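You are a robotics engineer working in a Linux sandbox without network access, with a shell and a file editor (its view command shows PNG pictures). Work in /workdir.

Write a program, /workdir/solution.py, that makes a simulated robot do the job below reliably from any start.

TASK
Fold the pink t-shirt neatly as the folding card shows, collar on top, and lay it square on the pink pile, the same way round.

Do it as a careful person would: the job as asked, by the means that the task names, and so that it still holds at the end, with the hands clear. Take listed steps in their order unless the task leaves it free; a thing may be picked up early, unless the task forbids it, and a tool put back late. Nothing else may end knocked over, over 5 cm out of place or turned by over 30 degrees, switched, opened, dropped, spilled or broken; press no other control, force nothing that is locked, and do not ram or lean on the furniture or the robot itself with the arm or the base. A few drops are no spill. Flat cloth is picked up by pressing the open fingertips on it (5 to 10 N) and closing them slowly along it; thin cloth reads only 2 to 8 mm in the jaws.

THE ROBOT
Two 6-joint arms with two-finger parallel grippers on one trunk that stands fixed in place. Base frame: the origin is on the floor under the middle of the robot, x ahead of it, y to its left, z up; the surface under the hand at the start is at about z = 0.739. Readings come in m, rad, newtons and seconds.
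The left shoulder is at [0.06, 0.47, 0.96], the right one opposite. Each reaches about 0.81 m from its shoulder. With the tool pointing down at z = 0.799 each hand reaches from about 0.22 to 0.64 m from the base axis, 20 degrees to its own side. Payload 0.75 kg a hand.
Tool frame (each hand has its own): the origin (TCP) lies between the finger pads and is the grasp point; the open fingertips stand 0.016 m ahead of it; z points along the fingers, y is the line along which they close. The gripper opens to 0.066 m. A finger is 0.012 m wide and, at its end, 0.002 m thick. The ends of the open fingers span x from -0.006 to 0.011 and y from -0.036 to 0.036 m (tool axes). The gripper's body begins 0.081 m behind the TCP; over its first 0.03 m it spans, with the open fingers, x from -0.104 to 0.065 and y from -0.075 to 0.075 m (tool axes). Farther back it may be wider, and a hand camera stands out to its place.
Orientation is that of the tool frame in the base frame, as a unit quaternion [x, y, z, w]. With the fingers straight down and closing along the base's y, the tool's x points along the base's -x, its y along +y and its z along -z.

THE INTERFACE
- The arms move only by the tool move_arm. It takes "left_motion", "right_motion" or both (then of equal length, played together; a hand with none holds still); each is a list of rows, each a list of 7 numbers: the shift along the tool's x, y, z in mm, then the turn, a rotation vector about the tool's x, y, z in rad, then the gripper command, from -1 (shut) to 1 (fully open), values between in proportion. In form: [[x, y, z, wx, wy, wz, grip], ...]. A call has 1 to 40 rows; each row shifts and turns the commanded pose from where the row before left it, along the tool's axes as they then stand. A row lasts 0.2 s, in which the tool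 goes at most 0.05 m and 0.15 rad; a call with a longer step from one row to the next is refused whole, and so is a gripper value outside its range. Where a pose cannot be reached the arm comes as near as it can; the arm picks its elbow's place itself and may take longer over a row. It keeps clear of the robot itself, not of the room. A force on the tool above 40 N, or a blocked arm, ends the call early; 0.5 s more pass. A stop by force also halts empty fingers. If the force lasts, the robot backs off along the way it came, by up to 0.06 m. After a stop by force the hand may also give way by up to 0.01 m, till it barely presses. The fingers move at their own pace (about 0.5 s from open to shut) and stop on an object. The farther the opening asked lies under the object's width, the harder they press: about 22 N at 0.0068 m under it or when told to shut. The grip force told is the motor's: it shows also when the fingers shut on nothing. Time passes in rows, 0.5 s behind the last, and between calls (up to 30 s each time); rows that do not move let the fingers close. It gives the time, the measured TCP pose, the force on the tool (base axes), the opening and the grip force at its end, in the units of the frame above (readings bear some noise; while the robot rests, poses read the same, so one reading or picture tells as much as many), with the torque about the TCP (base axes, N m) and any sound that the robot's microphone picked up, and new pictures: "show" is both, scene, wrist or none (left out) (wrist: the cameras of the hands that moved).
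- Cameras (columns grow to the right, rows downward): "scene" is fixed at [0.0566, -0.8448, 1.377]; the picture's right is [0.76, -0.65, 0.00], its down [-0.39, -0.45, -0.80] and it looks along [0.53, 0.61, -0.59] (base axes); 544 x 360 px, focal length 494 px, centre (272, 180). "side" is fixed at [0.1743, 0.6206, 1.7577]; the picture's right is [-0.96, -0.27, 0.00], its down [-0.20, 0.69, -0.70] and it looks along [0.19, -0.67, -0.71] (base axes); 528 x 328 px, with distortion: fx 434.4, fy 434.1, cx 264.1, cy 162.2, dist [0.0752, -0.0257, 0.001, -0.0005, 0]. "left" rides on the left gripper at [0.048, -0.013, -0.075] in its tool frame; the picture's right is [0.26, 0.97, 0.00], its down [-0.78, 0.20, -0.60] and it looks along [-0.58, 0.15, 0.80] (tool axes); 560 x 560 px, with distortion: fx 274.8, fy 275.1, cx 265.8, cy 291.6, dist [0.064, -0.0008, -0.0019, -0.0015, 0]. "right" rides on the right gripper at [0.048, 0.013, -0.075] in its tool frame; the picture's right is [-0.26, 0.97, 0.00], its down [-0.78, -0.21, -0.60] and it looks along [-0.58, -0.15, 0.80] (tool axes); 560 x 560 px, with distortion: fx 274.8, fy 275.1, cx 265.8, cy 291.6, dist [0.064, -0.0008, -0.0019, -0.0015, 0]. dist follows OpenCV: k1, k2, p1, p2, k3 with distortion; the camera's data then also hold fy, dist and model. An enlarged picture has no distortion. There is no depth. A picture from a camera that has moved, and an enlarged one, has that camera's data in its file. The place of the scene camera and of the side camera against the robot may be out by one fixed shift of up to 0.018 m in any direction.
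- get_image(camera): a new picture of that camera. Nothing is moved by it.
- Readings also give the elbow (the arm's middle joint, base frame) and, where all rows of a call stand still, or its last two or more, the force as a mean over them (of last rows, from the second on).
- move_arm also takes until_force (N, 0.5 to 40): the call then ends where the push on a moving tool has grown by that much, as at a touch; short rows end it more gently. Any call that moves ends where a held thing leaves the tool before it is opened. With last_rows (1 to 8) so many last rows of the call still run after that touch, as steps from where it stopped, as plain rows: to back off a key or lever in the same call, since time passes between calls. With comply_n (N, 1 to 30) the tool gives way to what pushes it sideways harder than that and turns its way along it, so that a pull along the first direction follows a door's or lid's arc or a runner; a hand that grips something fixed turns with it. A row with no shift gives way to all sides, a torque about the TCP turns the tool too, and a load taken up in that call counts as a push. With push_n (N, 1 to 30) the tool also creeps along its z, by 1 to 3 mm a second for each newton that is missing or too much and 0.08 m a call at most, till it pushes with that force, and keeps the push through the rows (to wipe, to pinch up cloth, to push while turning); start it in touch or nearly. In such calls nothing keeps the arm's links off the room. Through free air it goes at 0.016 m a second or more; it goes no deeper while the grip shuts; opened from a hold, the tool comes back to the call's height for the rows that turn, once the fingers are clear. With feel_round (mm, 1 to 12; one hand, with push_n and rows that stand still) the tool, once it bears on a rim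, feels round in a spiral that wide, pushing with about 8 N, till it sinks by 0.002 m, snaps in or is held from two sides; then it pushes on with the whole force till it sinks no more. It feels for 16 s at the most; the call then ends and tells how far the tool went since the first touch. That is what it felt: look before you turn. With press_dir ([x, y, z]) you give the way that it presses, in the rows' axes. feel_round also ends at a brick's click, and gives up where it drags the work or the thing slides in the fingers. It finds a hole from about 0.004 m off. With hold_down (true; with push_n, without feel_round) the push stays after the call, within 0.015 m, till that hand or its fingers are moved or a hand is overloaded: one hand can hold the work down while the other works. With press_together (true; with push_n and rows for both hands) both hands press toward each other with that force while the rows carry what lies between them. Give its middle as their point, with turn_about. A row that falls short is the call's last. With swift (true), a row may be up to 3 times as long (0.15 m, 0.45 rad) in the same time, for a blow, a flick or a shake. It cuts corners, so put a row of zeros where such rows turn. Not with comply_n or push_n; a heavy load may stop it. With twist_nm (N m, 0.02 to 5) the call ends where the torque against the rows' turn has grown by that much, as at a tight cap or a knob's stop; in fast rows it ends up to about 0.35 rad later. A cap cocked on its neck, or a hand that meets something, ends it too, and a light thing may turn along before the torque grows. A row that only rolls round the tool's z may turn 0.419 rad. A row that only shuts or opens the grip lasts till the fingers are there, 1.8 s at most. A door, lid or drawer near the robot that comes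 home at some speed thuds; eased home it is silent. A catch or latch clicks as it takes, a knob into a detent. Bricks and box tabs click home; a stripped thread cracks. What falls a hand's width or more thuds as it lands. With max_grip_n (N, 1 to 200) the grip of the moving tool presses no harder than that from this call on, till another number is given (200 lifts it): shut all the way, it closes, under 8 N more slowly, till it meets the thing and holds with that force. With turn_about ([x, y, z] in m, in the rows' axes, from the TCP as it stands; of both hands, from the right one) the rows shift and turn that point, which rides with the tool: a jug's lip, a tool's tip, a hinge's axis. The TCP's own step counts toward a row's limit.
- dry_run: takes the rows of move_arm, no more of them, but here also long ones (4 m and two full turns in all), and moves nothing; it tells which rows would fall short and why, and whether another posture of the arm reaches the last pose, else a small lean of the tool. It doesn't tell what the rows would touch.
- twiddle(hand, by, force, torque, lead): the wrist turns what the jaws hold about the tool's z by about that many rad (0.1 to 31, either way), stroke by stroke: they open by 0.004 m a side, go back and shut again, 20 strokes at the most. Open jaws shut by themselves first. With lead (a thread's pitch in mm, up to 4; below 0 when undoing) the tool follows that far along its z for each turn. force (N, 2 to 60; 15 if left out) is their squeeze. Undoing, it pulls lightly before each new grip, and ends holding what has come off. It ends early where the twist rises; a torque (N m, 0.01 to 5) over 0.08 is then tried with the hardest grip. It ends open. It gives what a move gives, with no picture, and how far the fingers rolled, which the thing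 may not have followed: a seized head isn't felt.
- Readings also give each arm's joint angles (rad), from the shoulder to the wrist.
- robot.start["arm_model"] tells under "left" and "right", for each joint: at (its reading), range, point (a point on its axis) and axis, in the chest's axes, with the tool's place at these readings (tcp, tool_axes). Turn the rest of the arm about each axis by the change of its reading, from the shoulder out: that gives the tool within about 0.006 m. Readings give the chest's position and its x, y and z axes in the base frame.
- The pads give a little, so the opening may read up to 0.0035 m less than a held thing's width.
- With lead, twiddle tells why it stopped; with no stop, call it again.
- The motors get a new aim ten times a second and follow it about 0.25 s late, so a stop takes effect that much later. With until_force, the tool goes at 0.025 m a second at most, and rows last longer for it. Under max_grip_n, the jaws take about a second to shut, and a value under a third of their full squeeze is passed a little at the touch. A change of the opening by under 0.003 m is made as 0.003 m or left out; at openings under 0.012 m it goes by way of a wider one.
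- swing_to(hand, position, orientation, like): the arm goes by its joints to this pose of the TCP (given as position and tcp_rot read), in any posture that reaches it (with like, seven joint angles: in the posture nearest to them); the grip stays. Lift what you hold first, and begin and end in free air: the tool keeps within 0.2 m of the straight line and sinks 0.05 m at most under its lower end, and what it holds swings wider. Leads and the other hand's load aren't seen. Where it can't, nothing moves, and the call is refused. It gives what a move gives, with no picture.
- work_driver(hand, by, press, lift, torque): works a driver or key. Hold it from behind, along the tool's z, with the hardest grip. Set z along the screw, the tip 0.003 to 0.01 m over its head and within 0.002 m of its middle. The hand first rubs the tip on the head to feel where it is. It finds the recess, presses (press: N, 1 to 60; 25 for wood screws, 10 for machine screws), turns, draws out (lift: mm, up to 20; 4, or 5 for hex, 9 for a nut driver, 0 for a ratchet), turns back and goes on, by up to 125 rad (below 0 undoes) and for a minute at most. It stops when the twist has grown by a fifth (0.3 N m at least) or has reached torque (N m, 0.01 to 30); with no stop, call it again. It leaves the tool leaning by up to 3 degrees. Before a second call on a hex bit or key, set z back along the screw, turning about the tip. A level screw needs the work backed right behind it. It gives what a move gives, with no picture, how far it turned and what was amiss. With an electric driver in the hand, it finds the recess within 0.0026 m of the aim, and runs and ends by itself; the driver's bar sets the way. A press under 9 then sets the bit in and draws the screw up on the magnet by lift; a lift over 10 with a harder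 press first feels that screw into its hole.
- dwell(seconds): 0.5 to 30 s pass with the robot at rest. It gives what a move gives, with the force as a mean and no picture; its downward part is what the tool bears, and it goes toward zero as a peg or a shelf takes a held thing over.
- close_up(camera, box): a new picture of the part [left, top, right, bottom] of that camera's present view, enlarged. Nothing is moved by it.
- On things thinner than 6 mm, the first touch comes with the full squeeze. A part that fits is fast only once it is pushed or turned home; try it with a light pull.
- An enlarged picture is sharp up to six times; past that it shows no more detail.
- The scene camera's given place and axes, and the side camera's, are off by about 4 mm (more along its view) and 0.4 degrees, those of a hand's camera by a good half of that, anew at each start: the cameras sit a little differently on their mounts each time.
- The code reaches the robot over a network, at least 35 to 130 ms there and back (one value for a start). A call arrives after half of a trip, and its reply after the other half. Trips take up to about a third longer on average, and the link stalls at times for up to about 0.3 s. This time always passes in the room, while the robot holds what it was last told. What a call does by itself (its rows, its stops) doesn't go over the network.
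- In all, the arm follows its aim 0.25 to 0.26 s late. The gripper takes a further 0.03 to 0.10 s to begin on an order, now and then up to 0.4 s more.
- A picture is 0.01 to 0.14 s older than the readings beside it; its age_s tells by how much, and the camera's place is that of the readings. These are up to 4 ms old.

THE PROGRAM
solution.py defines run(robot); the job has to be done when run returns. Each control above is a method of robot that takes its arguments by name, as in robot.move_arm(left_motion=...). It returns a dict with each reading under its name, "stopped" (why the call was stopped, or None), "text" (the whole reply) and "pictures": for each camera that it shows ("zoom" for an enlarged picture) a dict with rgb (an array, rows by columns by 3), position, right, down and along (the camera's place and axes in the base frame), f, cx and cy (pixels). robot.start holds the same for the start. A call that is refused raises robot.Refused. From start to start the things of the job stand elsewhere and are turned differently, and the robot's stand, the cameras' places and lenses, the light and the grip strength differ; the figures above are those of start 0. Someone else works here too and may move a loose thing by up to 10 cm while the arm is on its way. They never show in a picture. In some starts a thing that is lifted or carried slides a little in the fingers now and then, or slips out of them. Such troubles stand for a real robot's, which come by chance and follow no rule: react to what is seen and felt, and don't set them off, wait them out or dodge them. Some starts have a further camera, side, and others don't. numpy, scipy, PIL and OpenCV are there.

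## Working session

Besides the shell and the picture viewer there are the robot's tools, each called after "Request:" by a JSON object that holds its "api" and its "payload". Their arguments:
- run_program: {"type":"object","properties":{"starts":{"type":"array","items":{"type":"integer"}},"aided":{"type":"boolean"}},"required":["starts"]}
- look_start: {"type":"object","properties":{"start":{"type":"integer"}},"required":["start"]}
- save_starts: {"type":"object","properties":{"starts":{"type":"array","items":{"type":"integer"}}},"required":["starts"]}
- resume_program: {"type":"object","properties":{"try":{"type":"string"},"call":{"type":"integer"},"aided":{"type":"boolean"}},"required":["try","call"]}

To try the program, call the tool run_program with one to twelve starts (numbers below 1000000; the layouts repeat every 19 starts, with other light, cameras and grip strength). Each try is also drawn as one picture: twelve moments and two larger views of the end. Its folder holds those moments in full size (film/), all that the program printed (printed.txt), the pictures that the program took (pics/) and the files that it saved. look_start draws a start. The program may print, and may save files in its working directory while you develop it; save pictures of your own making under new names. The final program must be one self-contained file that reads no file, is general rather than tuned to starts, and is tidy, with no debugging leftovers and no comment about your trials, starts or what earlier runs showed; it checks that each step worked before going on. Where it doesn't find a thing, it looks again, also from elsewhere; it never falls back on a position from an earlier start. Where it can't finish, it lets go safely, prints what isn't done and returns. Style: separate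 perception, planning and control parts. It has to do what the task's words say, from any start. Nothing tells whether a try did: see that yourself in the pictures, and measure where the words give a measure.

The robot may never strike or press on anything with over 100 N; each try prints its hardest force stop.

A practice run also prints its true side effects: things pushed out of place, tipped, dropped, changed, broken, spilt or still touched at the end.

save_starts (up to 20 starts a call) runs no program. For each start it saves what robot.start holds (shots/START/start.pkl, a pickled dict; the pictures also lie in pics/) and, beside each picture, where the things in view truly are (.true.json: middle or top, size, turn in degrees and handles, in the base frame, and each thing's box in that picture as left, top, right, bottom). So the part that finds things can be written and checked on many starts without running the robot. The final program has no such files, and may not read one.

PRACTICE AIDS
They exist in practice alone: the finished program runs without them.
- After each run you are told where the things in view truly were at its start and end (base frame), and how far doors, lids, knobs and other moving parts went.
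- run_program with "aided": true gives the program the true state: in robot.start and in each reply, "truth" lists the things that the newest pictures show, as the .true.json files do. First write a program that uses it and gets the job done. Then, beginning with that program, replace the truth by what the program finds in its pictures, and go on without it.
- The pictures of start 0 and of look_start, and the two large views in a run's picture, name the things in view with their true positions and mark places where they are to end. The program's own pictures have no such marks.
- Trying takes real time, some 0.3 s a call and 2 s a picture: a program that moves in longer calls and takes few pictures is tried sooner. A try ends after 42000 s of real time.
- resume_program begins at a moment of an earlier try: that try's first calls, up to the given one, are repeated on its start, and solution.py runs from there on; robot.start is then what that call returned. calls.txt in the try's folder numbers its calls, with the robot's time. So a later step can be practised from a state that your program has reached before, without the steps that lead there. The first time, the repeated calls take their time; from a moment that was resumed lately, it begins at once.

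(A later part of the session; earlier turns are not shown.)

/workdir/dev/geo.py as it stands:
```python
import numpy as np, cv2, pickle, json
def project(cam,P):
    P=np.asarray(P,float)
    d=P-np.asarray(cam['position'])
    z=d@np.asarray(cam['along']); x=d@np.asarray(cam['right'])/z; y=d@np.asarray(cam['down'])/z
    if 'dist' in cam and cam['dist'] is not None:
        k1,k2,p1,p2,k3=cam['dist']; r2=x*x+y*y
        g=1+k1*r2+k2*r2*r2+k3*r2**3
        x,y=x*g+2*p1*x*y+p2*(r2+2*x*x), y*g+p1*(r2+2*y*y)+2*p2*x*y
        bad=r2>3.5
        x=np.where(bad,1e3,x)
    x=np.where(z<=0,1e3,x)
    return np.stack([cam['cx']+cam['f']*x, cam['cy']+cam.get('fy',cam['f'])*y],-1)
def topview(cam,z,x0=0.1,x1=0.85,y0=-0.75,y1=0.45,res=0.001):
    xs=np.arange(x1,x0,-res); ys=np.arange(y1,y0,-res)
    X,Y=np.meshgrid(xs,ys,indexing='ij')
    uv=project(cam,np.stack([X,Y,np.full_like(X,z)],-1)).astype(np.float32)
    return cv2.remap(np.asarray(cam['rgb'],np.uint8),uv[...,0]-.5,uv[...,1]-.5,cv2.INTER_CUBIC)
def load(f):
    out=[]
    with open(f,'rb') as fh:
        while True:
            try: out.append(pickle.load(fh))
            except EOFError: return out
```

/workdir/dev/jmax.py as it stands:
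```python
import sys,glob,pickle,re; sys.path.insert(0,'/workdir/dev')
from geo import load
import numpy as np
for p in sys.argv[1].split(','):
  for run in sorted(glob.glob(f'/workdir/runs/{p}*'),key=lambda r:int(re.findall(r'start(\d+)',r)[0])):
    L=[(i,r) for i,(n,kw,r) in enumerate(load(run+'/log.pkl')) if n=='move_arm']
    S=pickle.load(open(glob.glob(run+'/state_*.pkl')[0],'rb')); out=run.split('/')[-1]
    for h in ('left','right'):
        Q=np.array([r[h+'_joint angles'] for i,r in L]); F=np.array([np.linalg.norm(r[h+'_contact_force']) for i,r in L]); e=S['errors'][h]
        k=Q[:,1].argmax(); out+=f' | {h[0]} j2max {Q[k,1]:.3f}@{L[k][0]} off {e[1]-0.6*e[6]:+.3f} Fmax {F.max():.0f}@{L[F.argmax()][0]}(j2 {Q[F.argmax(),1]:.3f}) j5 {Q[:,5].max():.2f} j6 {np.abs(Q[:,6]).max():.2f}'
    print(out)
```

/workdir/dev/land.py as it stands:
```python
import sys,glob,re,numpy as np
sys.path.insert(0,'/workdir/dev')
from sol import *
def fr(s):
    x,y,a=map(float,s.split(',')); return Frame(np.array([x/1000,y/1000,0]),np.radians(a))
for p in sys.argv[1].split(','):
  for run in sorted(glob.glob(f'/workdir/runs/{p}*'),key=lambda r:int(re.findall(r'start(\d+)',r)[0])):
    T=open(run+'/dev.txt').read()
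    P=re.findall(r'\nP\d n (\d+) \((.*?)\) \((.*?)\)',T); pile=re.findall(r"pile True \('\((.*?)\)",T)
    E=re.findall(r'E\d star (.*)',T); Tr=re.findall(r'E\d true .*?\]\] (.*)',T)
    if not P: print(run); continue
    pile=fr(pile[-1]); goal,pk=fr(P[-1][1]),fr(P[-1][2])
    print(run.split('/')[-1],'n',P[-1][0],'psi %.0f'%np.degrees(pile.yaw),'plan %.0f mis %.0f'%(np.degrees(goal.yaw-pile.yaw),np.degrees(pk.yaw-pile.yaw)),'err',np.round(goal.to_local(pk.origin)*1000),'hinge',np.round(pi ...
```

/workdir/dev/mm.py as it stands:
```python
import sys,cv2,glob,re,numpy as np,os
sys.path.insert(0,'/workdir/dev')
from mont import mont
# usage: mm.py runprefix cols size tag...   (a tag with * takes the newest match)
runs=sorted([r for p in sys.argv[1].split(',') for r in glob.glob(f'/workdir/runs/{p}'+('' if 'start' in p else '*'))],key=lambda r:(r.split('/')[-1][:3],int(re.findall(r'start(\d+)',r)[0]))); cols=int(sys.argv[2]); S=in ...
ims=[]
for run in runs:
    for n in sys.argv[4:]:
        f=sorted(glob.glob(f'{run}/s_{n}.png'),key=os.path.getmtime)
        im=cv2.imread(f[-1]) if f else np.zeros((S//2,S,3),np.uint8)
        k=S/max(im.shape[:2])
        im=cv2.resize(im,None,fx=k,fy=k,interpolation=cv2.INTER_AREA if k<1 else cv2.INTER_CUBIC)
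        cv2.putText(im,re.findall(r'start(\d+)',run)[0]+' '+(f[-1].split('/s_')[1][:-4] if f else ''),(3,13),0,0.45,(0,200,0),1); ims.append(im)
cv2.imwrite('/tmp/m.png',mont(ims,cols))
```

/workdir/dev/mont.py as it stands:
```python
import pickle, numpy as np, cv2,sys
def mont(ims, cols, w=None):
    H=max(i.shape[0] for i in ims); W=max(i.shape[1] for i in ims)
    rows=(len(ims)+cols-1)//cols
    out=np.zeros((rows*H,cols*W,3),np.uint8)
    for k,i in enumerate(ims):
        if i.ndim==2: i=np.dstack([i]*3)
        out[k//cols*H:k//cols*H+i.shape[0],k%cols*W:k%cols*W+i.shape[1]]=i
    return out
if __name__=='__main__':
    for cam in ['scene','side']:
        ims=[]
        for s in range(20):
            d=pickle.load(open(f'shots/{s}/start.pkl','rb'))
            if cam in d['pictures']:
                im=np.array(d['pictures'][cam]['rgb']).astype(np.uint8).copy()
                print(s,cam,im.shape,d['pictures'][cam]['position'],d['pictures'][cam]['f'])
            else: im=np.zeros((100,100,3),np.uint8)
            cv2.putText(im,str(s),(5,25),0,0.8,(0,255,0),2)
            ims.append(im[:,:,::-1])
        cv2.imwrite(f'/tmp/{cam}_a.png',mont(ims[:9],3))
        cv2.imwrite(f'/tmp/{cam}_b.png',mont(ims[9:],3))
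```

```bash
cd /workdir; python3 dev/land.py 027 | cut -c1-200; python3 dev/jmax.py 027; grep -h "^E[0-9] true" runs/027_*/dev.txt | cut -c1-60; python3 dev/mm.py 027 6 300 'P?' E1 El
```

```text
027_start17 n 121 psi -20 plan 0 mis 1 err [-7.  3.] hinge [ -5. 114.] | [-11.   2.] 6.1 [17. 12.] ([[83, 29], [76, -46], [0, 46], [-1, -51], [81, 2]], 36)
027_start20 n 123 psi -19 plan 2 mis 3 err [-7. -0.] hinge [-12. 114.] | [-12.   6.] 5.3 [ 9. 12.] ([[79, 50], [73, -31], [4, 49], [-8, -45], [78, 13]], 42)
027_start1007 n 111 psi -17 plan -0 mis 0 err [-4. -0.] hinge [ -2. 111.] | [-9.  8.] 2.7 [15. 14.] ([[89, 37], [77, -47], [13, 37], [7, -36], [81, 2]], 43)
027_start1008 n 124 psi -19 plan 2 mis 2 err [-4.  6.] hinge [ -9. 119.] | [-19.   9.] 9.3 [12. 12.] ([[82, 61], [69, -23], [1, 52], [-15, -38], [73, 23]], 43)
027_start2002 n 129 psi 21 plan 0 mis 3 err [ 2. -7.] hinge [  6. 104.] | [-5.  4.] 10.4 [21. 22.] ([[93, 71], [83, -43], [16, 44], [4, -22], [87, 18]], 49)
027_start2003 n 108 psi -9 plan -0 mis -0 err [1. 1.] hinge [  1. 112.] | [-4.  5.] 2.0 [13. 18.] ([[84, 38], [72, -52], [22, 39], [10, -39], [84, 1]], 38)
027_start2005 n 124 psi 3 plan -0 mis -0 err [-3. -3.] hinge [ -4. 108.] | [-3.  4.] -1.5 [15. 18.] ([[100, 36], [85, -57], [24, 43], [3, -47], [89, -3]], 36)
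027_start2006 n 114 psi 30 plan -14 mis -15 err [ 3. -2.] hinge [ 32. 122.] | [-7.  9.] -1.6 [13. 16.] ([[99, 45], [82, -47], [21, 45], [4, -33], [84, 3]], 38)
027_start2007 n 121 psi 0 plan -0 mis -0 err [ 2. -1.] hinge [  2. 110.] | [-1.  8.] 3.5 [ 9. 24.] ([[85, 46], [78, -39], [17, 52], [2, -51], [88, 9]], 47)
027_start2008 n 141 psi -20 plan -0 mis 1 err [-5. -1.] hinge [ -4. 111.] | [ 2. 13.] 6.9 [14. 28.] ([[75, 60], [73, -49], [16, 43], [20, -36], [86, 13]], 45)
027_start2015 n 128 psi -19 plan 2 mis 3 err [-8.  2.] hinge [-12. 115.] | [-13.   5.] 7.6 [15. 14.] ([[85, 49], [73, -41], [6, 37], [3, -42], [77, 13]], 40)
027_start2019 n 130 psi -26 plan 2 mis 3 err [-4. -1.] hinge [ -7. 114.] | [-8. 10.] 9.8 [16. 18.] ([[87, 47], [72, -35], [9, 34], [-2, -57], [80, 12]], 60)
027_start17 | l j2max 1.190@81 off -0.004 Fmax 19@45(j2 1.154) j5 1.47 j6 2.42 | r j2max 1.180@51 off -0.000 Fmax 20@45(j2 1.166) j5 1.93 j6 2.56
027_start20 | l j2max 1.161@55 off +0.003 Fmax 18@39(j2 1.011) j5 1.52 j6 2.55 | r j2max 1.176@28 off -0.000 Fmax 17@128(j2 1.133) j5 2.13 j6 2.40
027_start1007 | l j2max 1.189@64 off +0.000 Fmax 19@64(j2 1.189) j5 1.44 j6 2.57 | r j2max 1.190@39 off -0.002 Fmax 18@117(j2 1.152) j5 1.99 j6 2.38
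027_start1008 | l j2max 1.175@55 off -0.001 Fmax 18@76(j2 1.056) j5 1.49 j6 2.55 | r j2max 1.178@27 off +0.001 Fmax 15@40(j2 0.986) j5 2.12 j6 2.39
027_start2002 | l j2max 1.178@79 off -0.002 Fmax 16@71(j2 1.143) j5 1.50 j6 2.57 | r j2max 1.189@85 off -0.002 Fmax 17@47(j2 1.030) j5 2.12 j6 2.33
027_start2003 | l j2max 1.194@63 off +0.000 Fmax 17@59(j2 1.014) j5 1.49 j6 2.56 | r j2max 1.192@38 off -0.002 Fmax 16@33(j2 1.021) j5 1.98 j6 2.37
027_start2005 | l j2max 1.168@57 off +0.003 Fmax 17@77(j2 1.141) j5 1.45 j6 2.50 | r j2max 1.187@85 off -0.007 Fmax 17@50(j2 1.051) j5 2.00 j6 2.37
027_start2006 | l j2max 1.192@66 off -0.007 Fmax 21@84(j2 0.613) j5 1.45 j6 2.64 | r j2max 1.183@72 off -0.002 Fmax 17@30(j2 1.141) j5 1.90 j6 2.35
027_start2007 | l j2max 1.187@55 off -0.000 Fmax 17@95(j2 0.569) j5 1.57 j6 2.63 | r j2max 1.183@45 off -0.003 Fmax 18@39(j2 1.140) j5 2.06 j6 2.36
027_start2008 | l j2max 1.175@88 off +0.001 Fmax 16@68(j2 1.162) j5 1.46 j6 2.66 | r j2max 1.189@61 off +0.000 Fmax 26@112(j2 0.572) j5 1.86 j6 2.37
027_start2015 | l j2max 1.169@61 off +0.005 Fmax 16@72(j2 0.951) j5 1.48 j6 2.58 | r j2max 1.185@27 off -0.002 Fmax 17@134(j2 1.169) j5 2.12 j6 2.34
027_start2019 | l j2max 1.192@76 off -0.001 Fmax 19@78(j2 1.189) j5 1.51 j6 2.58 | r j2max 1.169@31 off +0.001 Fmax 17@50(j2 1.141) j5 1.92 j6 2.41
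E1 true [[-89, -87], [63, -87], [89, 78], [-89, 84]] ([[89, 
E1 true [[-93, -83], [66, -67], [74, 95], [-110, 79]] ([[82,
E1 true [[-99, -88], [72, -88], [74, 79], [-98, 77]] ([[83, 
E1 true [[-89, -86], [72, -84], [72, 91], [-107, 77]] ([[79,
E1 true [[-95, 78], [-82, -81], [80, -80], [89, 96]] ([[93, 
E1 true [[-97, -77], [68, -84], [79, 88], [-97, 81]] ([[84, 
E1 true [[-96, -74], [63, -92], [99, 75], [-83, 86]] ([[100,
E1 true [[-78, 90], [-101, -68], [73, -90], [101, 72]] ([[99
E1 true [[-92, -79], [73, -83], [79, 89], [-98, 80]] ([[85, 
E1 true [[-85, -87], [72, -83], [75, 99], [-104, 77]] ([[75,
E1 true [[-92, -86], [75, -70], [78, 89], [-107, 73]] ([[85,
E1 true [[-76, -91], [81, -76], [82, 79], [-103, 63]] ([[87,
```

View /tmp/m.png

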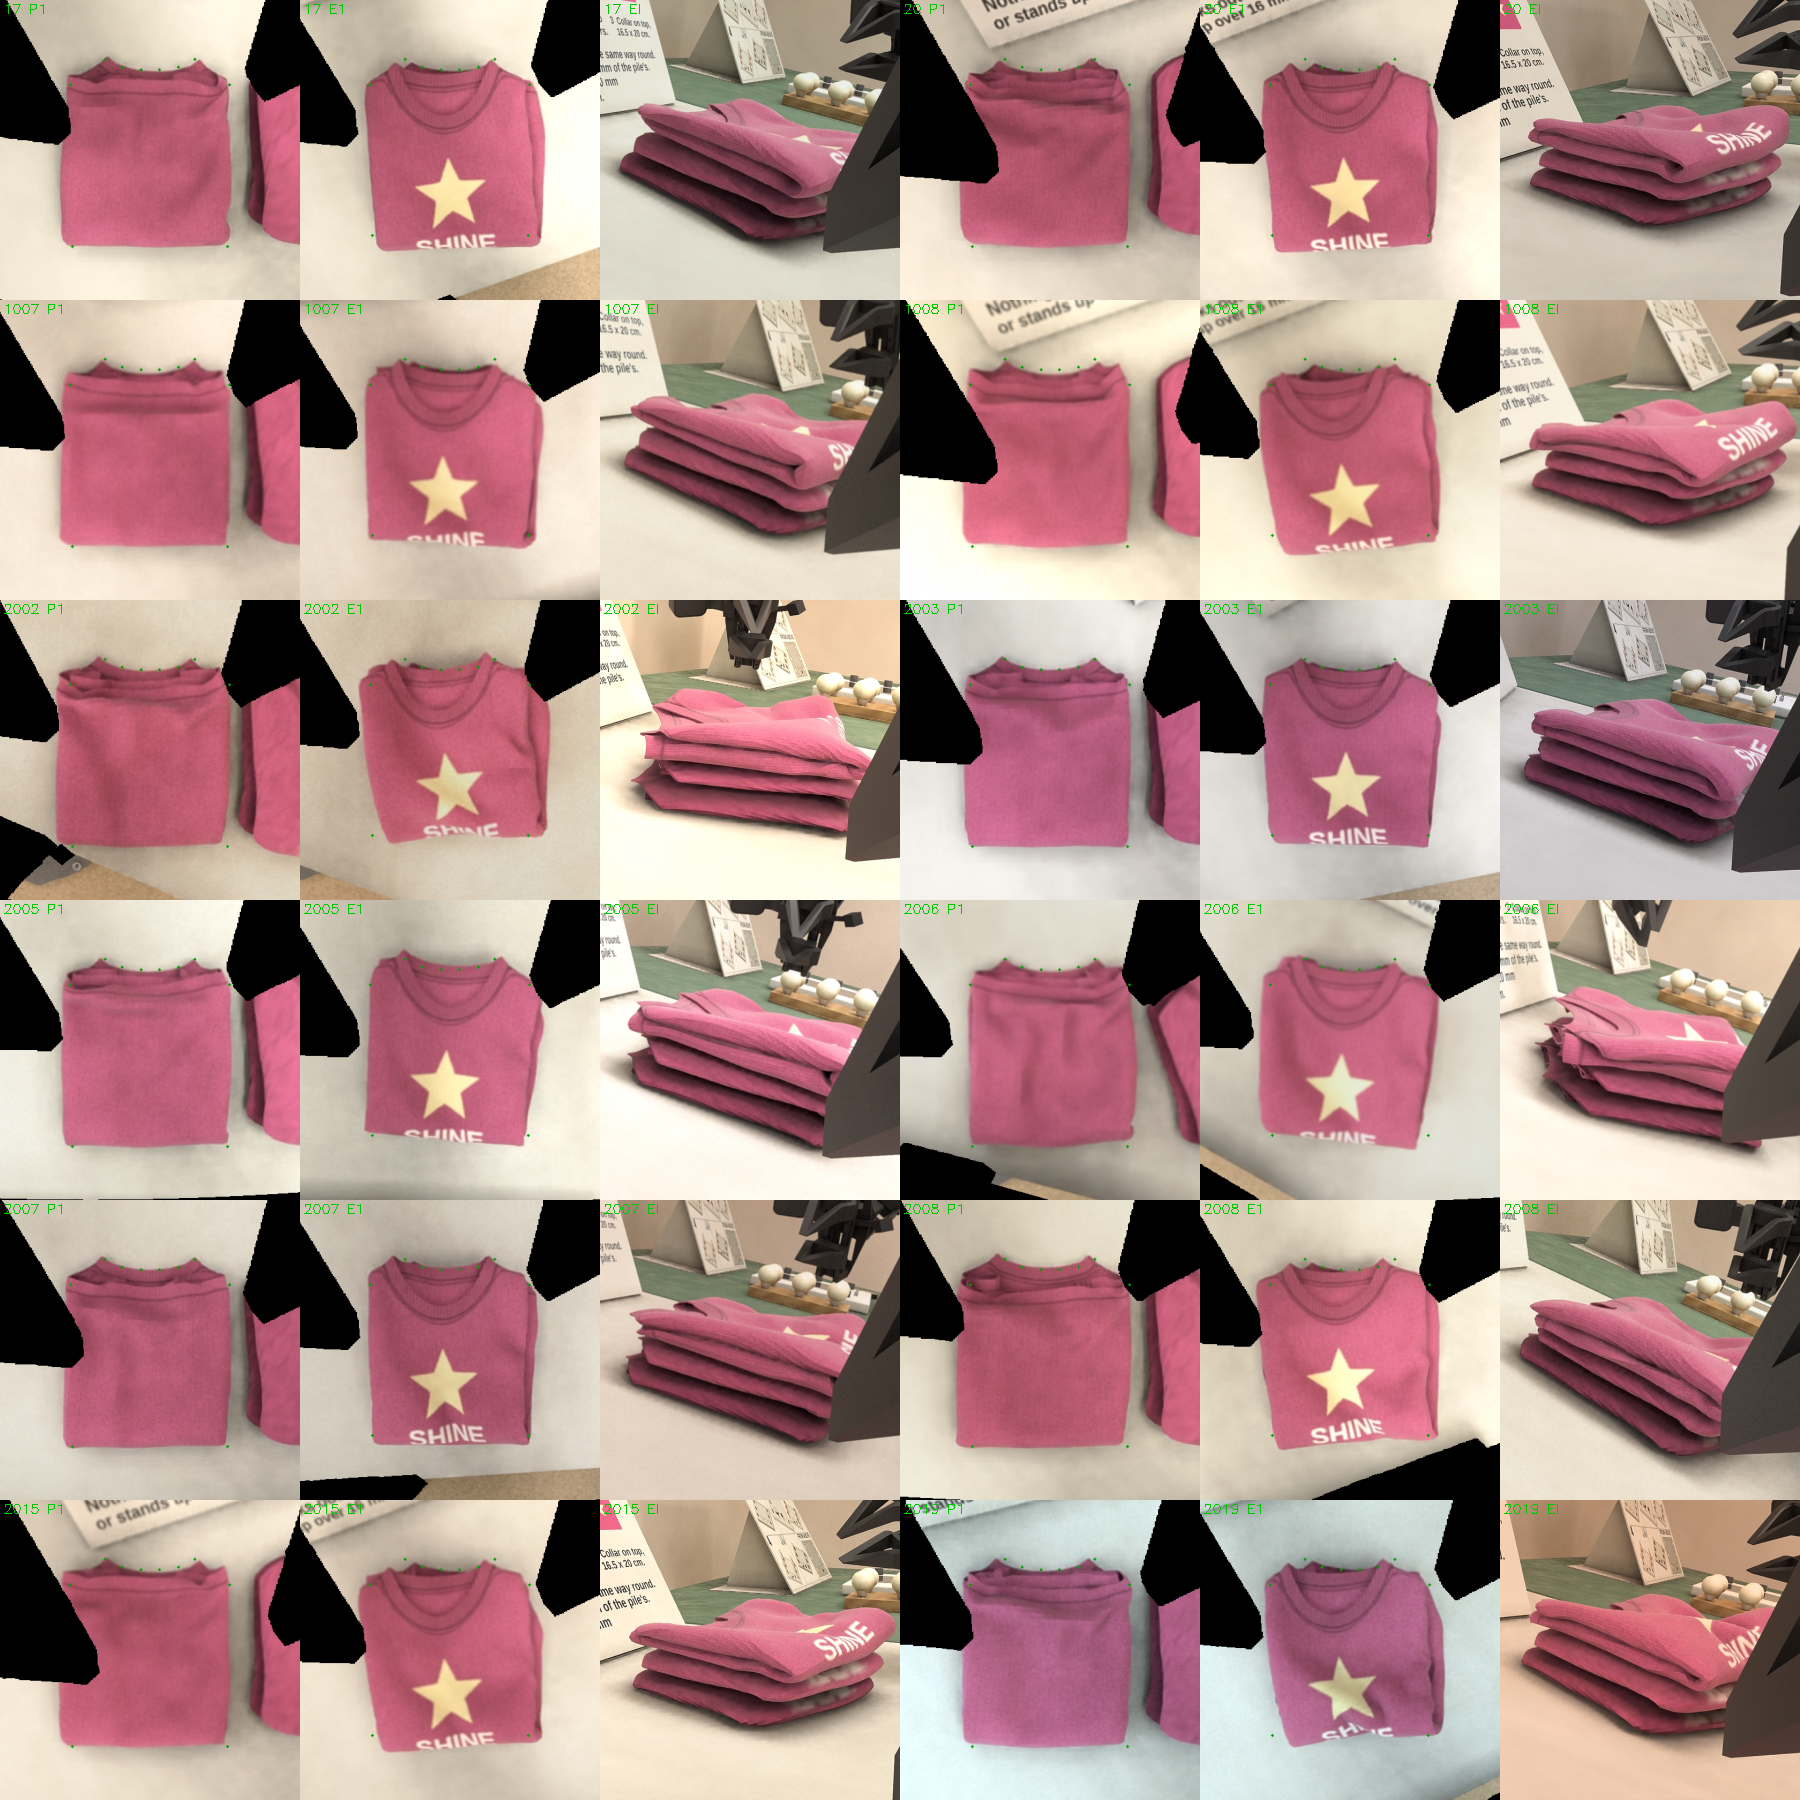

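```bash
cd /workdir && cat dev/hz.sh; dev/hz.sh 027; dev/hz.sh 021; cat dev/queue.txt | tail -12; cat dev/e10.py dev/resume.py; python3 dev/mm.py 027 4 450 Prel E1s
```

```text
for f in $(ls -v /workdir/runs/$1_*/dev.txt); do echo "$(echo $f | grep -o 'start[0-9]*') $(grep '^Hx1' $f | sed 's/.*(\[\[/[[/' | sed 's/).*//') | $(grep '^P[0-9]' $f | tail -1| sed 's/.*\]\],//'| sed 's/).*//') | $(sed -n '/== P/,$p' $f | grep -o ' o[0-9]\.[0-9]' | tr -d '\n') $(grep 'E1 true' $f | sed 's/.*\]\],//') $(grep -cE 'TROUBLE|PUTBACK|STOP' $f)"; done
18 page(R('015',7),thick=0.006)
19 page(R('015',7),thick=0.008,lean=-0.5,twist=0.25)
22 page(R('021',123))
23 page(R('021',123),chunk=30)
24 page(R('021',123),chunk=30,tail=((0.10,0.110,0.6),(0.04,0.074,0.9),(0,0.016,1)),over=0.022)
def page(job,tail=((0.095,0.096,0.65),(0.025,0.046,1),(0,0.016,1)),over=0.024,y=0.0,chunk=2,top=0.128):
    rig,pile,pk=job.rig,job.pile,job.shirt; H=job.hands['right']; watch(job,y)
    pinch=job.take_packet(); start=H.aim; packet=pk; side=1; u=pinch.edge[0]; lean=1.15
    def axes(frame, lean):
        return (turn(frame.direction(side, 0) * (pinch.tilt + lean)) @ turn(UP * (frame.yaw - packet.yaw)) @ start.R)
    end = pile.moved(u + 0.04 * side * (packet.yaw - pile.yaw), -pinch.held[1] - over * side)
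    head=[start,Pose(packet.to_base(u, 0.04 * side, 0.05), start.R),Pose(packet.to_base(u, -0.03 * side, 0.112), axes(packet, -0.2)),Pose(packet.to_base(u, -0.10 * side, top), axes(packet, 0.2))]
    if chunk<30: rig.follow({'right':through(head,0.022)}); head=head[-1:]
    path=through(head+[Pose(end.to_base(0,v,h),axes(pile,k*lean)) for v,h,k in tail],0.022)
    def rep(i):
        snap_at(rig,f'K{i:02d}','scene',pile.to_base(0,0.02,0.03),0.12)
        T=truth(rig.robot.last); P=T.get('folded pink t-shirt'); S=T.get('pink t-shirt')
        print(i,'hand',np.round(np.r_[pile.to_local(H.tip.p)[1],H.tip.p[2]-pile.origin[2]]*1000),'pile',P and (np.round(pile.to_local(np.array(P['centre']))*1000),P['tilt']),'shirt',S and np.round(np.c_[pile.to_local(np.array(S['corners']))[:,1],np.array(S['corners'])[:,2]-pile.origin[2]]*1000).astype(int).tolist())
    rep(0)
    for i in range(0,len(path),chunk):
        rig.follow({'right':path[i:i+chunk]}); rep(i+chunk)
    job.release({'right':pile.direction(0,-0.05)+UP*0.016},0.03)
    finish(job); rep(99)
def rebuild(robot,run,call):
    S=pickle.load(open(f'/workdir/runs/{run}_start{START}/state_{call}.pkl','rb')); robot=Log(robot); robot.start=S['start']
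    job=Job(robot); rig=job.rig; rig.calibration.fixed=S['fixed']; robot.last_move=robot.last=S['last']
    for h,H in rig.hands.items():
        H.model.errors[:]=S['errors'][h]; H.update(S['last']); d=S['hands'][h]; vars(H).update(d,command=Pose(*d['command']),aim=Pose(*d['aim']))
    for k,(t,v) in S['job'].items(): setattr(job,k,Frame(*v) if t=='F' else v)
    robot.cams={c:rig.calibration.place(View(c,p)) for c,p in robot.start['pictures'].items() if c not in HANDS}
    return job
def shots(rig,tag,p,size=0.14):
    snap_at(rig,tag,'scene',p,size)
    v=rig.robot.cams.get('L')
    if v is not None:
        c=v.project(np.array(p)); r=size*v.matrix[0,0]/np.linalg.norm(p-v.pose.p)
        snap(rig,tag+'l','left',np.clip([c[0]-1.3*r,c[1]-r,c[0]+1.3*r,c[1]+r],0,560))
def watch(job,y=-0.05):
    job.rig.glide({'left':aimed(np.array([0.33,y,0.88]),-1.3,job.pile.origin+[0,0.1,0])},{'left':FULL_OPENING},step=0.045)
    job.rig.robot.cams['L']=job.rig.look('left')[0]
def finish(job):
    stage('E'); view=job.look_down_on(job.pile,'right'); find_star(view,job.pile,LAYER); shots(job.rig,'End',job.pile.origin,0.1)
    print(''.join(open('dev.txt').readlines()[-5:]))
def run(robot):
    q=open('/workdir/dev/queue.txt').read().strip().split('\n'); n=int(os.getcwd().split('/')[-1][:3])
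    cmd=dict(l.split(' ',1) for l in q)[str(n)]; print(cmd)
    exec(cmd,dict(globals(),R=lambda run,call:rebuild(robot,run,call)))bash: dev/hz.sh: Permission denied
bash: dev/hz.sh: Permission denied
```

View /tmp/m.png

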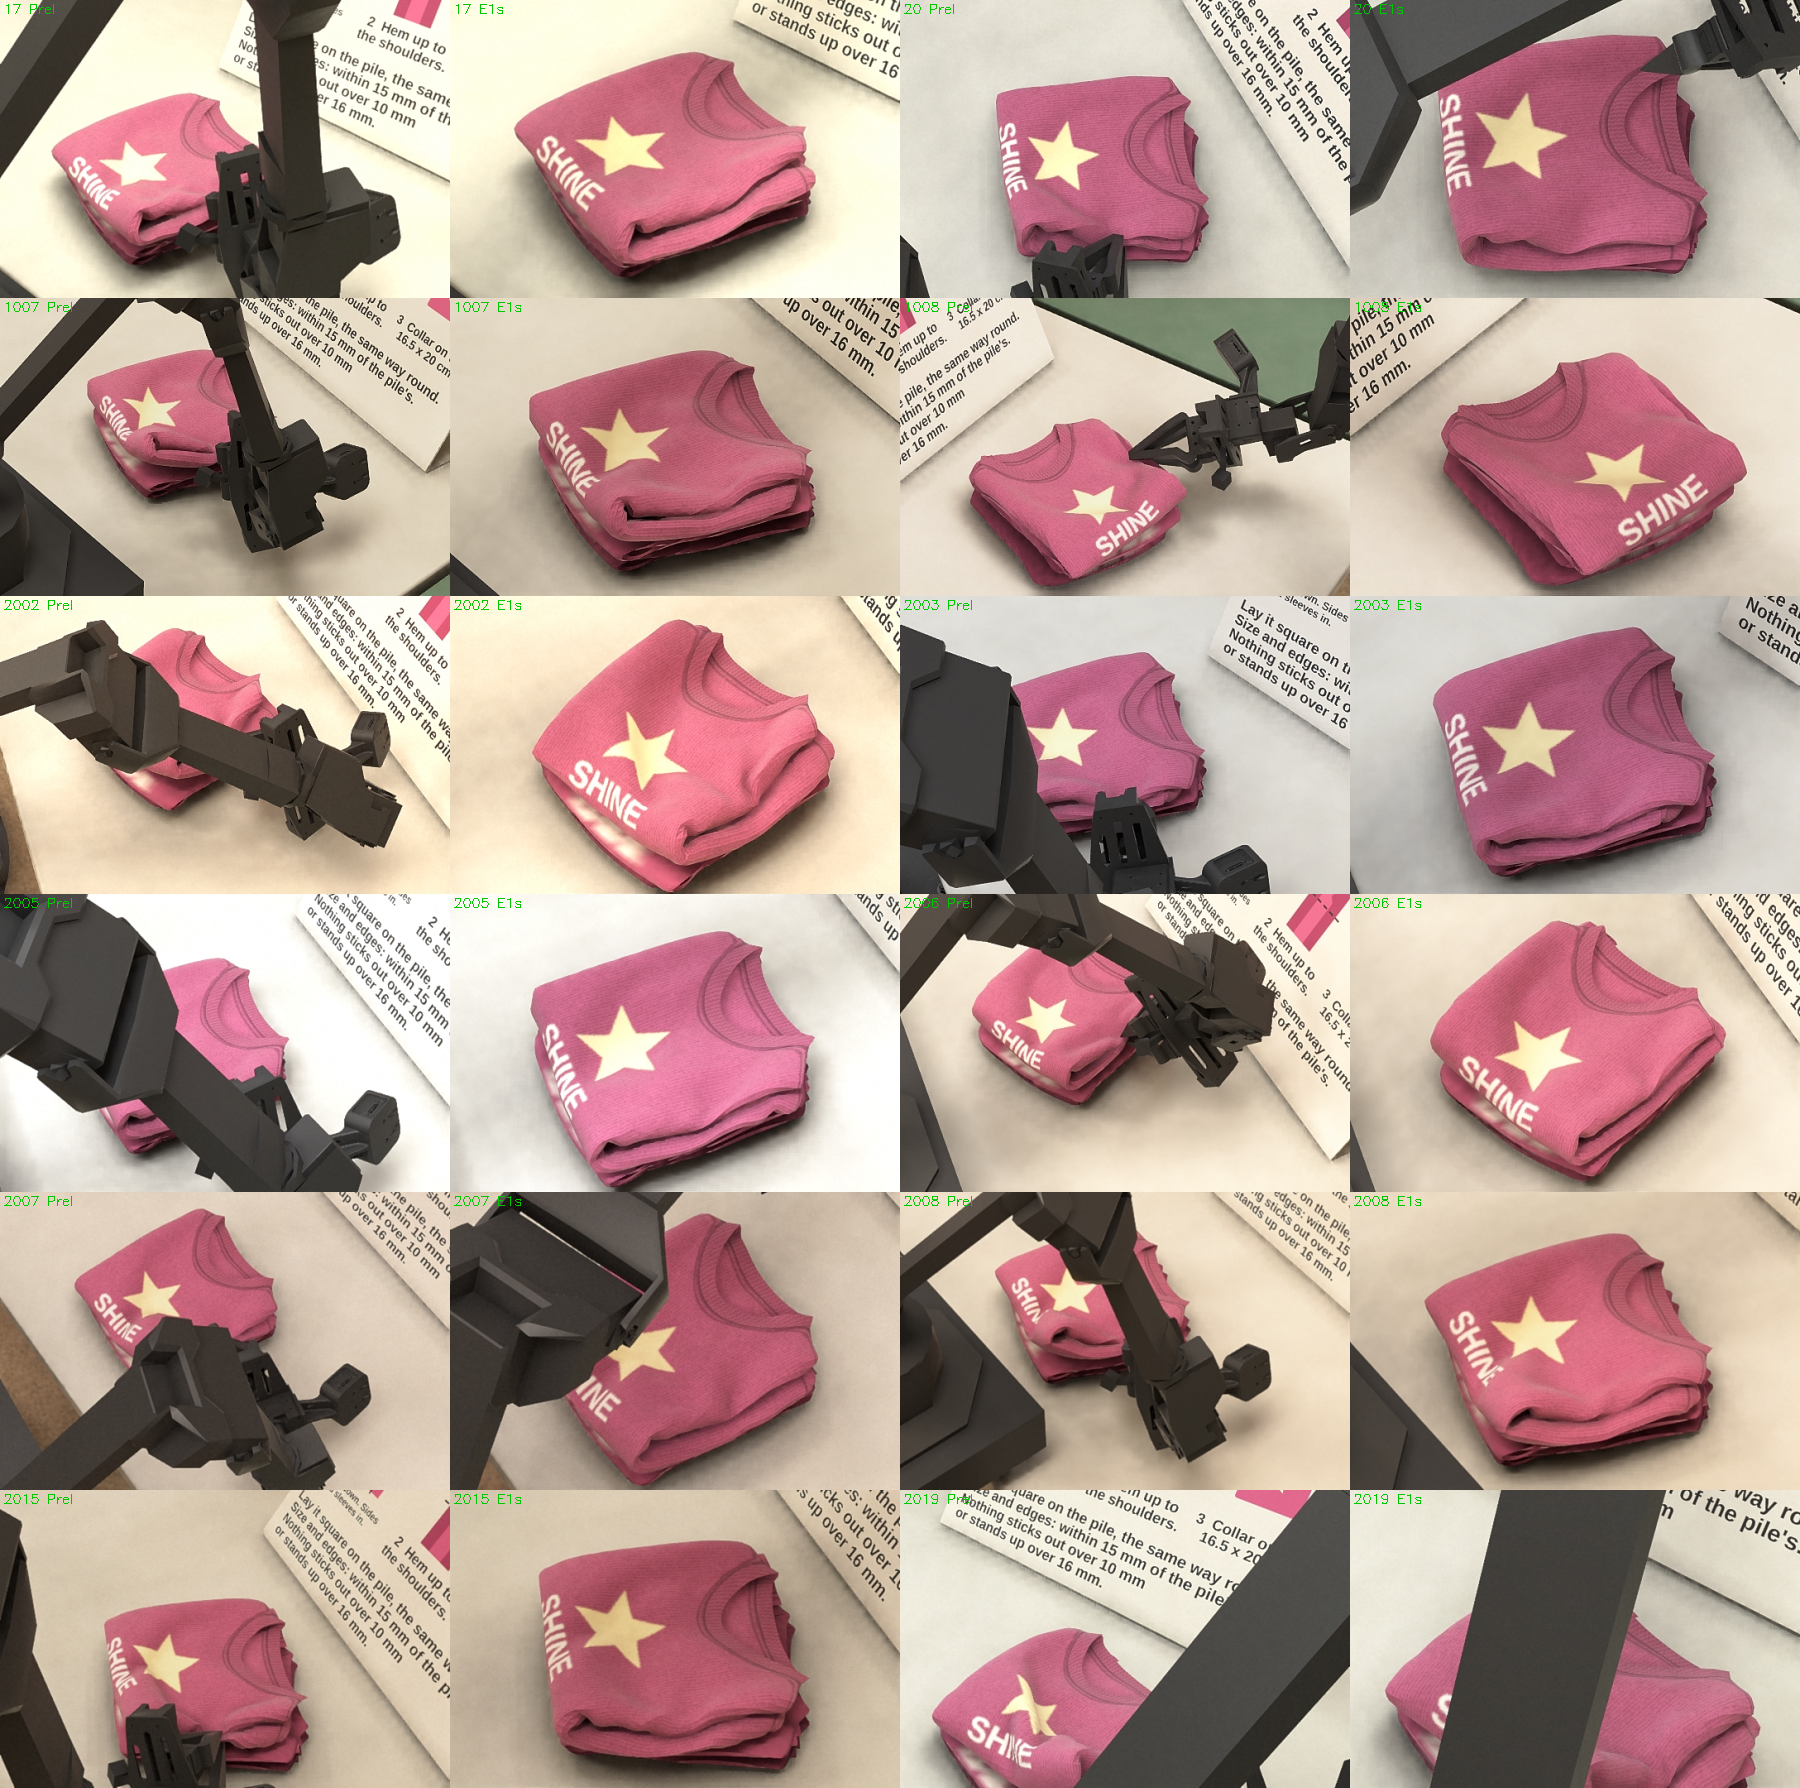

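```bash
cd /workdir && bash dev/hz.sh 027; bash dev/hz.sh 021; cat dev/queue.txt; for f in dev/e8.py dev/e9.py; do echo $f; cat $f; done
```

```text
start17 [[383, -33], [382, 34], [303, -52], [299, 54], [385, -2]], 33 |  33 |  o6.7 o6.3  36) 0
start20 [[378, -46], [377, 27], [305, -53], [290, 45], [381, -3]], 37 |  37 |  o6.1 o5.8  42) 0
start1007 [[388, -45], [391, 28], [314, -46], [315, 35], [387, -9]], 36 |  38 |  o7.3 o6.5  43) 0
start1008 [[379, -40], [380, 22], [304, -53], [284, 51], [378, -9]], 33 |  34 |  o5.9 o4.5  43) 0
start2002 [[385, -37], [376, 64], [316, -30], [292, 45], [382, 7]], 35 |  35 |  o6.2 o5.3  49) 0
start2003 [[380, -30], [385, 44], [319, -38], [308, 51], [387, 4]], 32 |  31 |  o6.3 o5.9  38) 0
start2005 [[382, -48], [385, 30], [307, -57], [295, 43], [380, -12]], 35 |  36 |  o7.3 o5.3  36) 0
start2006 [[389, -34], [389, 38], [319, -41], [305, 43], [387, 4]], 43 |  43 |  o6.8 o4.6  38) 0
start2007 [[378, -33], [375, 33], [310, -47], [295, 62], [384, 1]], 33 |  34 |  o5.7 o5.1  47) 1
start2008 [[380, -44], [381, 45], [320, -45], [318, 42], [392, -2]], 37 |  35 |  o7.0 o4.7  45) 0
start2015 [[378, -42], [380, 36], [305, -45], [302, 45], [380, -8]], 30 |  30 |  o6.3 o5.0  40) 0
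start2019 [[381, -40], [386, 38], [311, -43], [294, 66], [383, 3]], 35 |  35 |  o6.1 o4.6  60) 0
start1 [[381, -45], [377, 27], [304, -54], [294, 48], [380, -11]], 32 |  32 |  o6.5 o5.0  34) 0
start2 [[382, -39], [386, 34], [304, -45], [306, 35], [380, -2]], 34 |  32 |  o6.8 o5.1  42) 0
start3 [[376, -43], [381, 43], [300, -44], [289, 37], [376, -8]], 32 |  33 |  o6.8 o6.1  37) 0
start4 [[384, -52], [379, 40], [312, -44], [294, 32], [384, -5]], 35 |  36 |  o7.3 o6.2  39) 0
start6 [[385, -45], [385, 44], [307, -39], [293, 44], [380, 0]], 32 |  32 |  o7.0 o5.0  39) 0
start7 [[374, -24], [381, 36], [309, -42], [297, 43], [384, 6]], 32 |  32 |  o7.0 o5.6  38) 0
start9 [[383, -48], [386, 37], [307, -51], [295, 45], [383, -8]], 33 |  34 |  o7.0 o6.2  35) 0
start11 [[387, -34], [388, 47], [313, -38], [304, 55], [385, 0]], 33 |  35 |  o7.9 o6.8  39) 0
start13 [[380, -44], [384, 36], [313, -44], [314, 40], [385, 1]], 33 |  34 |  o6.3 o5.7  39) 0
start16 [[386, -43], [384, 31], [309, -40], [308, 42], [385, -1]], 36 |  34 |  o6.2 o5.0  32) 0
start17 [[382, -45], [382, 47], [309, -41], [301, 48], [385, -3]], 35 |  32 |  o7.4 o6.3  41) 0
start18 [[382, -30], [383, 35], [308, -45], [297, 58], [383, -3]], 35 |  36 |  o8.4 o6.5  35) 0
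18 page(R('015',7),thick=0.006)
19 page(R('015',7),thick=0.008,lean=-0.5,twist=0.25)
22 page(R('021',123))
23 page(R('021',123),chunk=30)
24 page(R('021',123),chunk=30,tail=((0.10,0.110,0.6),(0.04,0.074,0.9),(0,0.016,1)),over=0.022)
dev/e8.py
PACK={11:(0.185,0.017,-1.4),8:(0.168,0.037,-2.9),0:(0.191,0.063,-5.7),6:(0.205,0.068,-10.1)}
RECT=np.array([(-.097,.085),(.093,.085),(.093,-.085),(-.097,-.085)])
def finish(rig,pile,tag='E'):
    rig.glide({'right':aimed(pile.to_base(0.05,0,0.24),pile.yaw+0.26,pile.to_base(-0.03,0))},{'right':FULL_OPENING},step=0.045)
    views=rig.look('right'); f=pile.moved(-0.2,0)
    top(tag,views,f,np.array([(.1005,.09),(.2995,.09),(.2995,-.09),(.1005,-.09)]),0.012,(0.04,0.36),(-0.16,0.16),0.0007)
    snap_at(rig,tag+'s','scene',pile.to_base(0,0),0.12); t=tshirt(rig)
    if t: print(tag,np.round(pile.to_local(np.array(t['corners']))*1000).tolist(),tlocal(rig,pile))
def shots(rig,tag,p,size=0.16):
    snap_at(rig,tag,'scene',p,size)
    v=rig.robot.cams.get('L')
    if v is not None:
        c=v.project(np.array(p)); r=size*v.matrix[0,0]/np.linalg.norm(p-v.pose.p)
        snap(rig,tag+'l','left',np.clip([c[0]-1.3*r,c[1]-r,c[0]+1.3*r,c[1]+r],0,560))
def watch(rig,pile,y=0.05):
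    rig.glide({'left':aimed(np.array([0.36,y,0.93]),-1.4,pile.origin+[0,0.1,0])},{'left':FULL_OPENING},step=0.045)
    rig.robot.cams['L']=rig.look('left')[0]
def corner(rig,pk,pile,s=1,bite=0.035,thick=0.010,power=1.6,over=0.02,tilt=0.0):
    H=rig.hands['right']
    rig.glide({'left':aimed(np.array([0.36,0.34,0.95]),-1.3,pk.to_base(0,0.15))},step=0.045)
    out=unit((-0.097,s*0.085))
    P=Pinch((-0.092,s*0.080),out,bite,thick,yaw=s*0.9)
    pk=take(rig,pk,RECT,{'right':P},'K',0.008)['right']
    L=0.252-bite; y0=jaw_yaw(pk.direction(*out),P.yaw)
    ts=np.arange(1,15)/14*np.pi/2
    rig.follow({'right':[Pose(pk.to_base(*(P.held-out*0.8*L*(1-np.cos(t))),0.012+L*np.sin(t)),tool_axes(y0)) for t in ts]})
    rig.shift({'right':UP*0.06},step=0.02)
    snap_at(rig,'Ka','scene',H.aim.p-UP*0.1,0.15); snap(rig,'Kal','left')
    d=pile.direction(out[0],-out[1]); y1=jaw_yaw(d,pile.yaw-s*0.9); end=pile.to_base(P.held[0],-P.held[1])
    a=Pose(end-d*(L+over)+UP*(L+0.03),tool_axes(y1))
    rig.glide({'right':Pose((H.aim.p+a.p)/2,tool_axes((y0+y1)/2))},step=0.025)
    rig.glide({'right':a},step=0.025); watch(rig,pile)
    shots(rig,'Kb',H.aim.p-UP*0.13,0.17)
    path=[Pose(end-d*(L+over)*(1-np.sin(t)**(2/power))+UP*(0.012+(L-0.012)*abs(np.cos(t))**(2/power)),tool_axes(y1,tilt*t/1.57,bearing(-d))) for t in ts]
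    rig.follow({'right':path[:7]}); shots(rig,'Kc',pile.to_base(0,0,0.06))
    rig.follow({'right':path[7:]}); shots(rig,'Kd',pile.to_base(0,0,0.02),0.13)
    rig.shift({'right':d*0.014+UP*0.003},{'right':0.035},rows=3)
    rig.shift({'right':UP*0.08+d*0.02},step=0.02)
    finish(rig,pile)
def push(rig,pk,goal,tag='P'):
    H=rig.hands['right']; a=wrap(goal.yaw-pk.yaw); y=0.6-a/2
    rig.glide({'right':Pose(pk.origin+UP*0.06,tool_axes(y))},{'right':0.064},step=0.045)
    rig.glide({'right':Pose(pk.origin+UP*0.012,tool_axes(y))},step=0.015); rig.press(['right'],6)
    rig.glide({'right':Pose(np.r_[goal.origin[:2],H.aim.p[2]],tool_axes(y+a))},step=0.015)
    rig.shift({'right':UP*0.06})
    rig.glide({'right':aimed(goal.to_base(0.05,0,0.24),goal.yaw+0.26,goal.to_base(-0.03,0))},{'right':FULL_OPENING},step=0.045)
    views=rig.look('right'); pk,share=fit_outline(views,goal,RECT,0.008)
    print(tag,fs(goal),fs(pk),share); top(tag,views,pk,RECT,0.008,(-.16,.16),(-.16,.16),0.0007)
    return pk
def page(rig,pk,pile,gap=0.03,bite=0.035,thick=0.010,high=0.11,u=0.01,tilt=0.5):
    H=rig.hands['right']
    rig.glide({'left':aimed(np.array([0.36,0.34,0.95]),-1.3,pk.to_base(0,0.15))},step=0.045)
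    g=pile.moved(0,0.175+gap); g=Frame(np.r_[max(g.origin[0],0.32),g.origin[1],pk.origin[2]],g.yaw)
    g=Frame(g.origin,bearing(g.origin-pile.origin)-np.pi/2)
    pk=push(rig,pk,g); watch(rig,pile,0.2)
    P=Pinch((u,0.085),(0,1),bite,thick,yaw=0)
    pk=take(rig,pk,RECT,{'right':P},'K',0.008)['right']
    a=Pose(pk.to_base(*P.held,0.03),tool_axes(pk.yaw)); b=Pose(pile.to_base(u,-P.held[1],0.018),tool_axes(pile.yaw,tilt,pile.yaw+np.pi/2))
    rig.glide({'right':a},step=0.015)
    path=[]
    for t in np.arange(1,19)/18:
        p=between(a,b,t); p.p[2]=np.interp(t,[0,0.35,0.8,1],[a.p[2],pk.origin[2]+high,pk.origin[2]+high,b.p[2]]); path.append(p)
    for i,n in enumerate('abc'):
        rig.follow({'right':path[[0,6,10][i]:[6,10,14][i]]}); shots(rig,'K'+n,H.aim.p-UP*0.05,0.14)
    rig.follow({'right':path[14:]}); shots(rig,'Kd',pile.to_base(0,0,0.02),0.13)
    d=pile.direction(0,-1)
    rig.shift({'right':d*0.014+UP*0.003},{'right':0.03},rows=3)
    rig.shift({'right':UP*0.06+d*0.04},step=0.02)
    finish(rig,pile)
def run(robot):
    q=open('/workdir/dev/queue.txt').read().strip().split('\n'); n=int(os.getcwd().split('/')[-1][:3])
    cmd=dict(l.split(' ',1) for l in q)[str(n)]; print(cmd)
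    rig,z,pile=resume(robot); x,y,a=PACK[START]; pk=Frame(np.array([x,y,z]),np.radians(a)).moved(0.288,0)
    eval(cmd)
dev/e9.py
def page(job,bite=0.023,thick=0.022,u=0.006,lean=0.0,twist=0.0,y=-0.05):
    rig,pile,pk=job.rig,job.pile,job.shirt; H=job.hands['right']; watch(job,y)
    P=Pinch((u,FOLD),(0,1),bite,thick,0,lean)
    rig.glide({'right':P.pose(H.model,pk,0.05)},step=0.045); job.pinch({'right':P},{'right':pk}); shots(rig,'K0',H.aim.p,0.07); print(H.aim.R[:,2],H.read_opening)
    path=page_turn(H.aim,P,pk,pile,1.0); n=len(path)
    path=[Pose(p.p,p.R@turn([0,twist*min(1,3*i/n),0])) for i,p in enumerate(path)]
    rig.follow({'right':path[:n-12]}); shots(rig,'Ka',H.aim.p-UP*0.06)
    rig.follow({'right':path[n-12:n-6]}); shots(rig,'Kb',H.aim.p-UP*0.05)
    rig.follow({'right':path[n-6:]}); shots(rig,'Kc',pile.to_base(0,0,0.02),0.12)
    job.release({'right':pile.direction(0,-0.05)+UP*0.016},0.03)
    finish(job)
```

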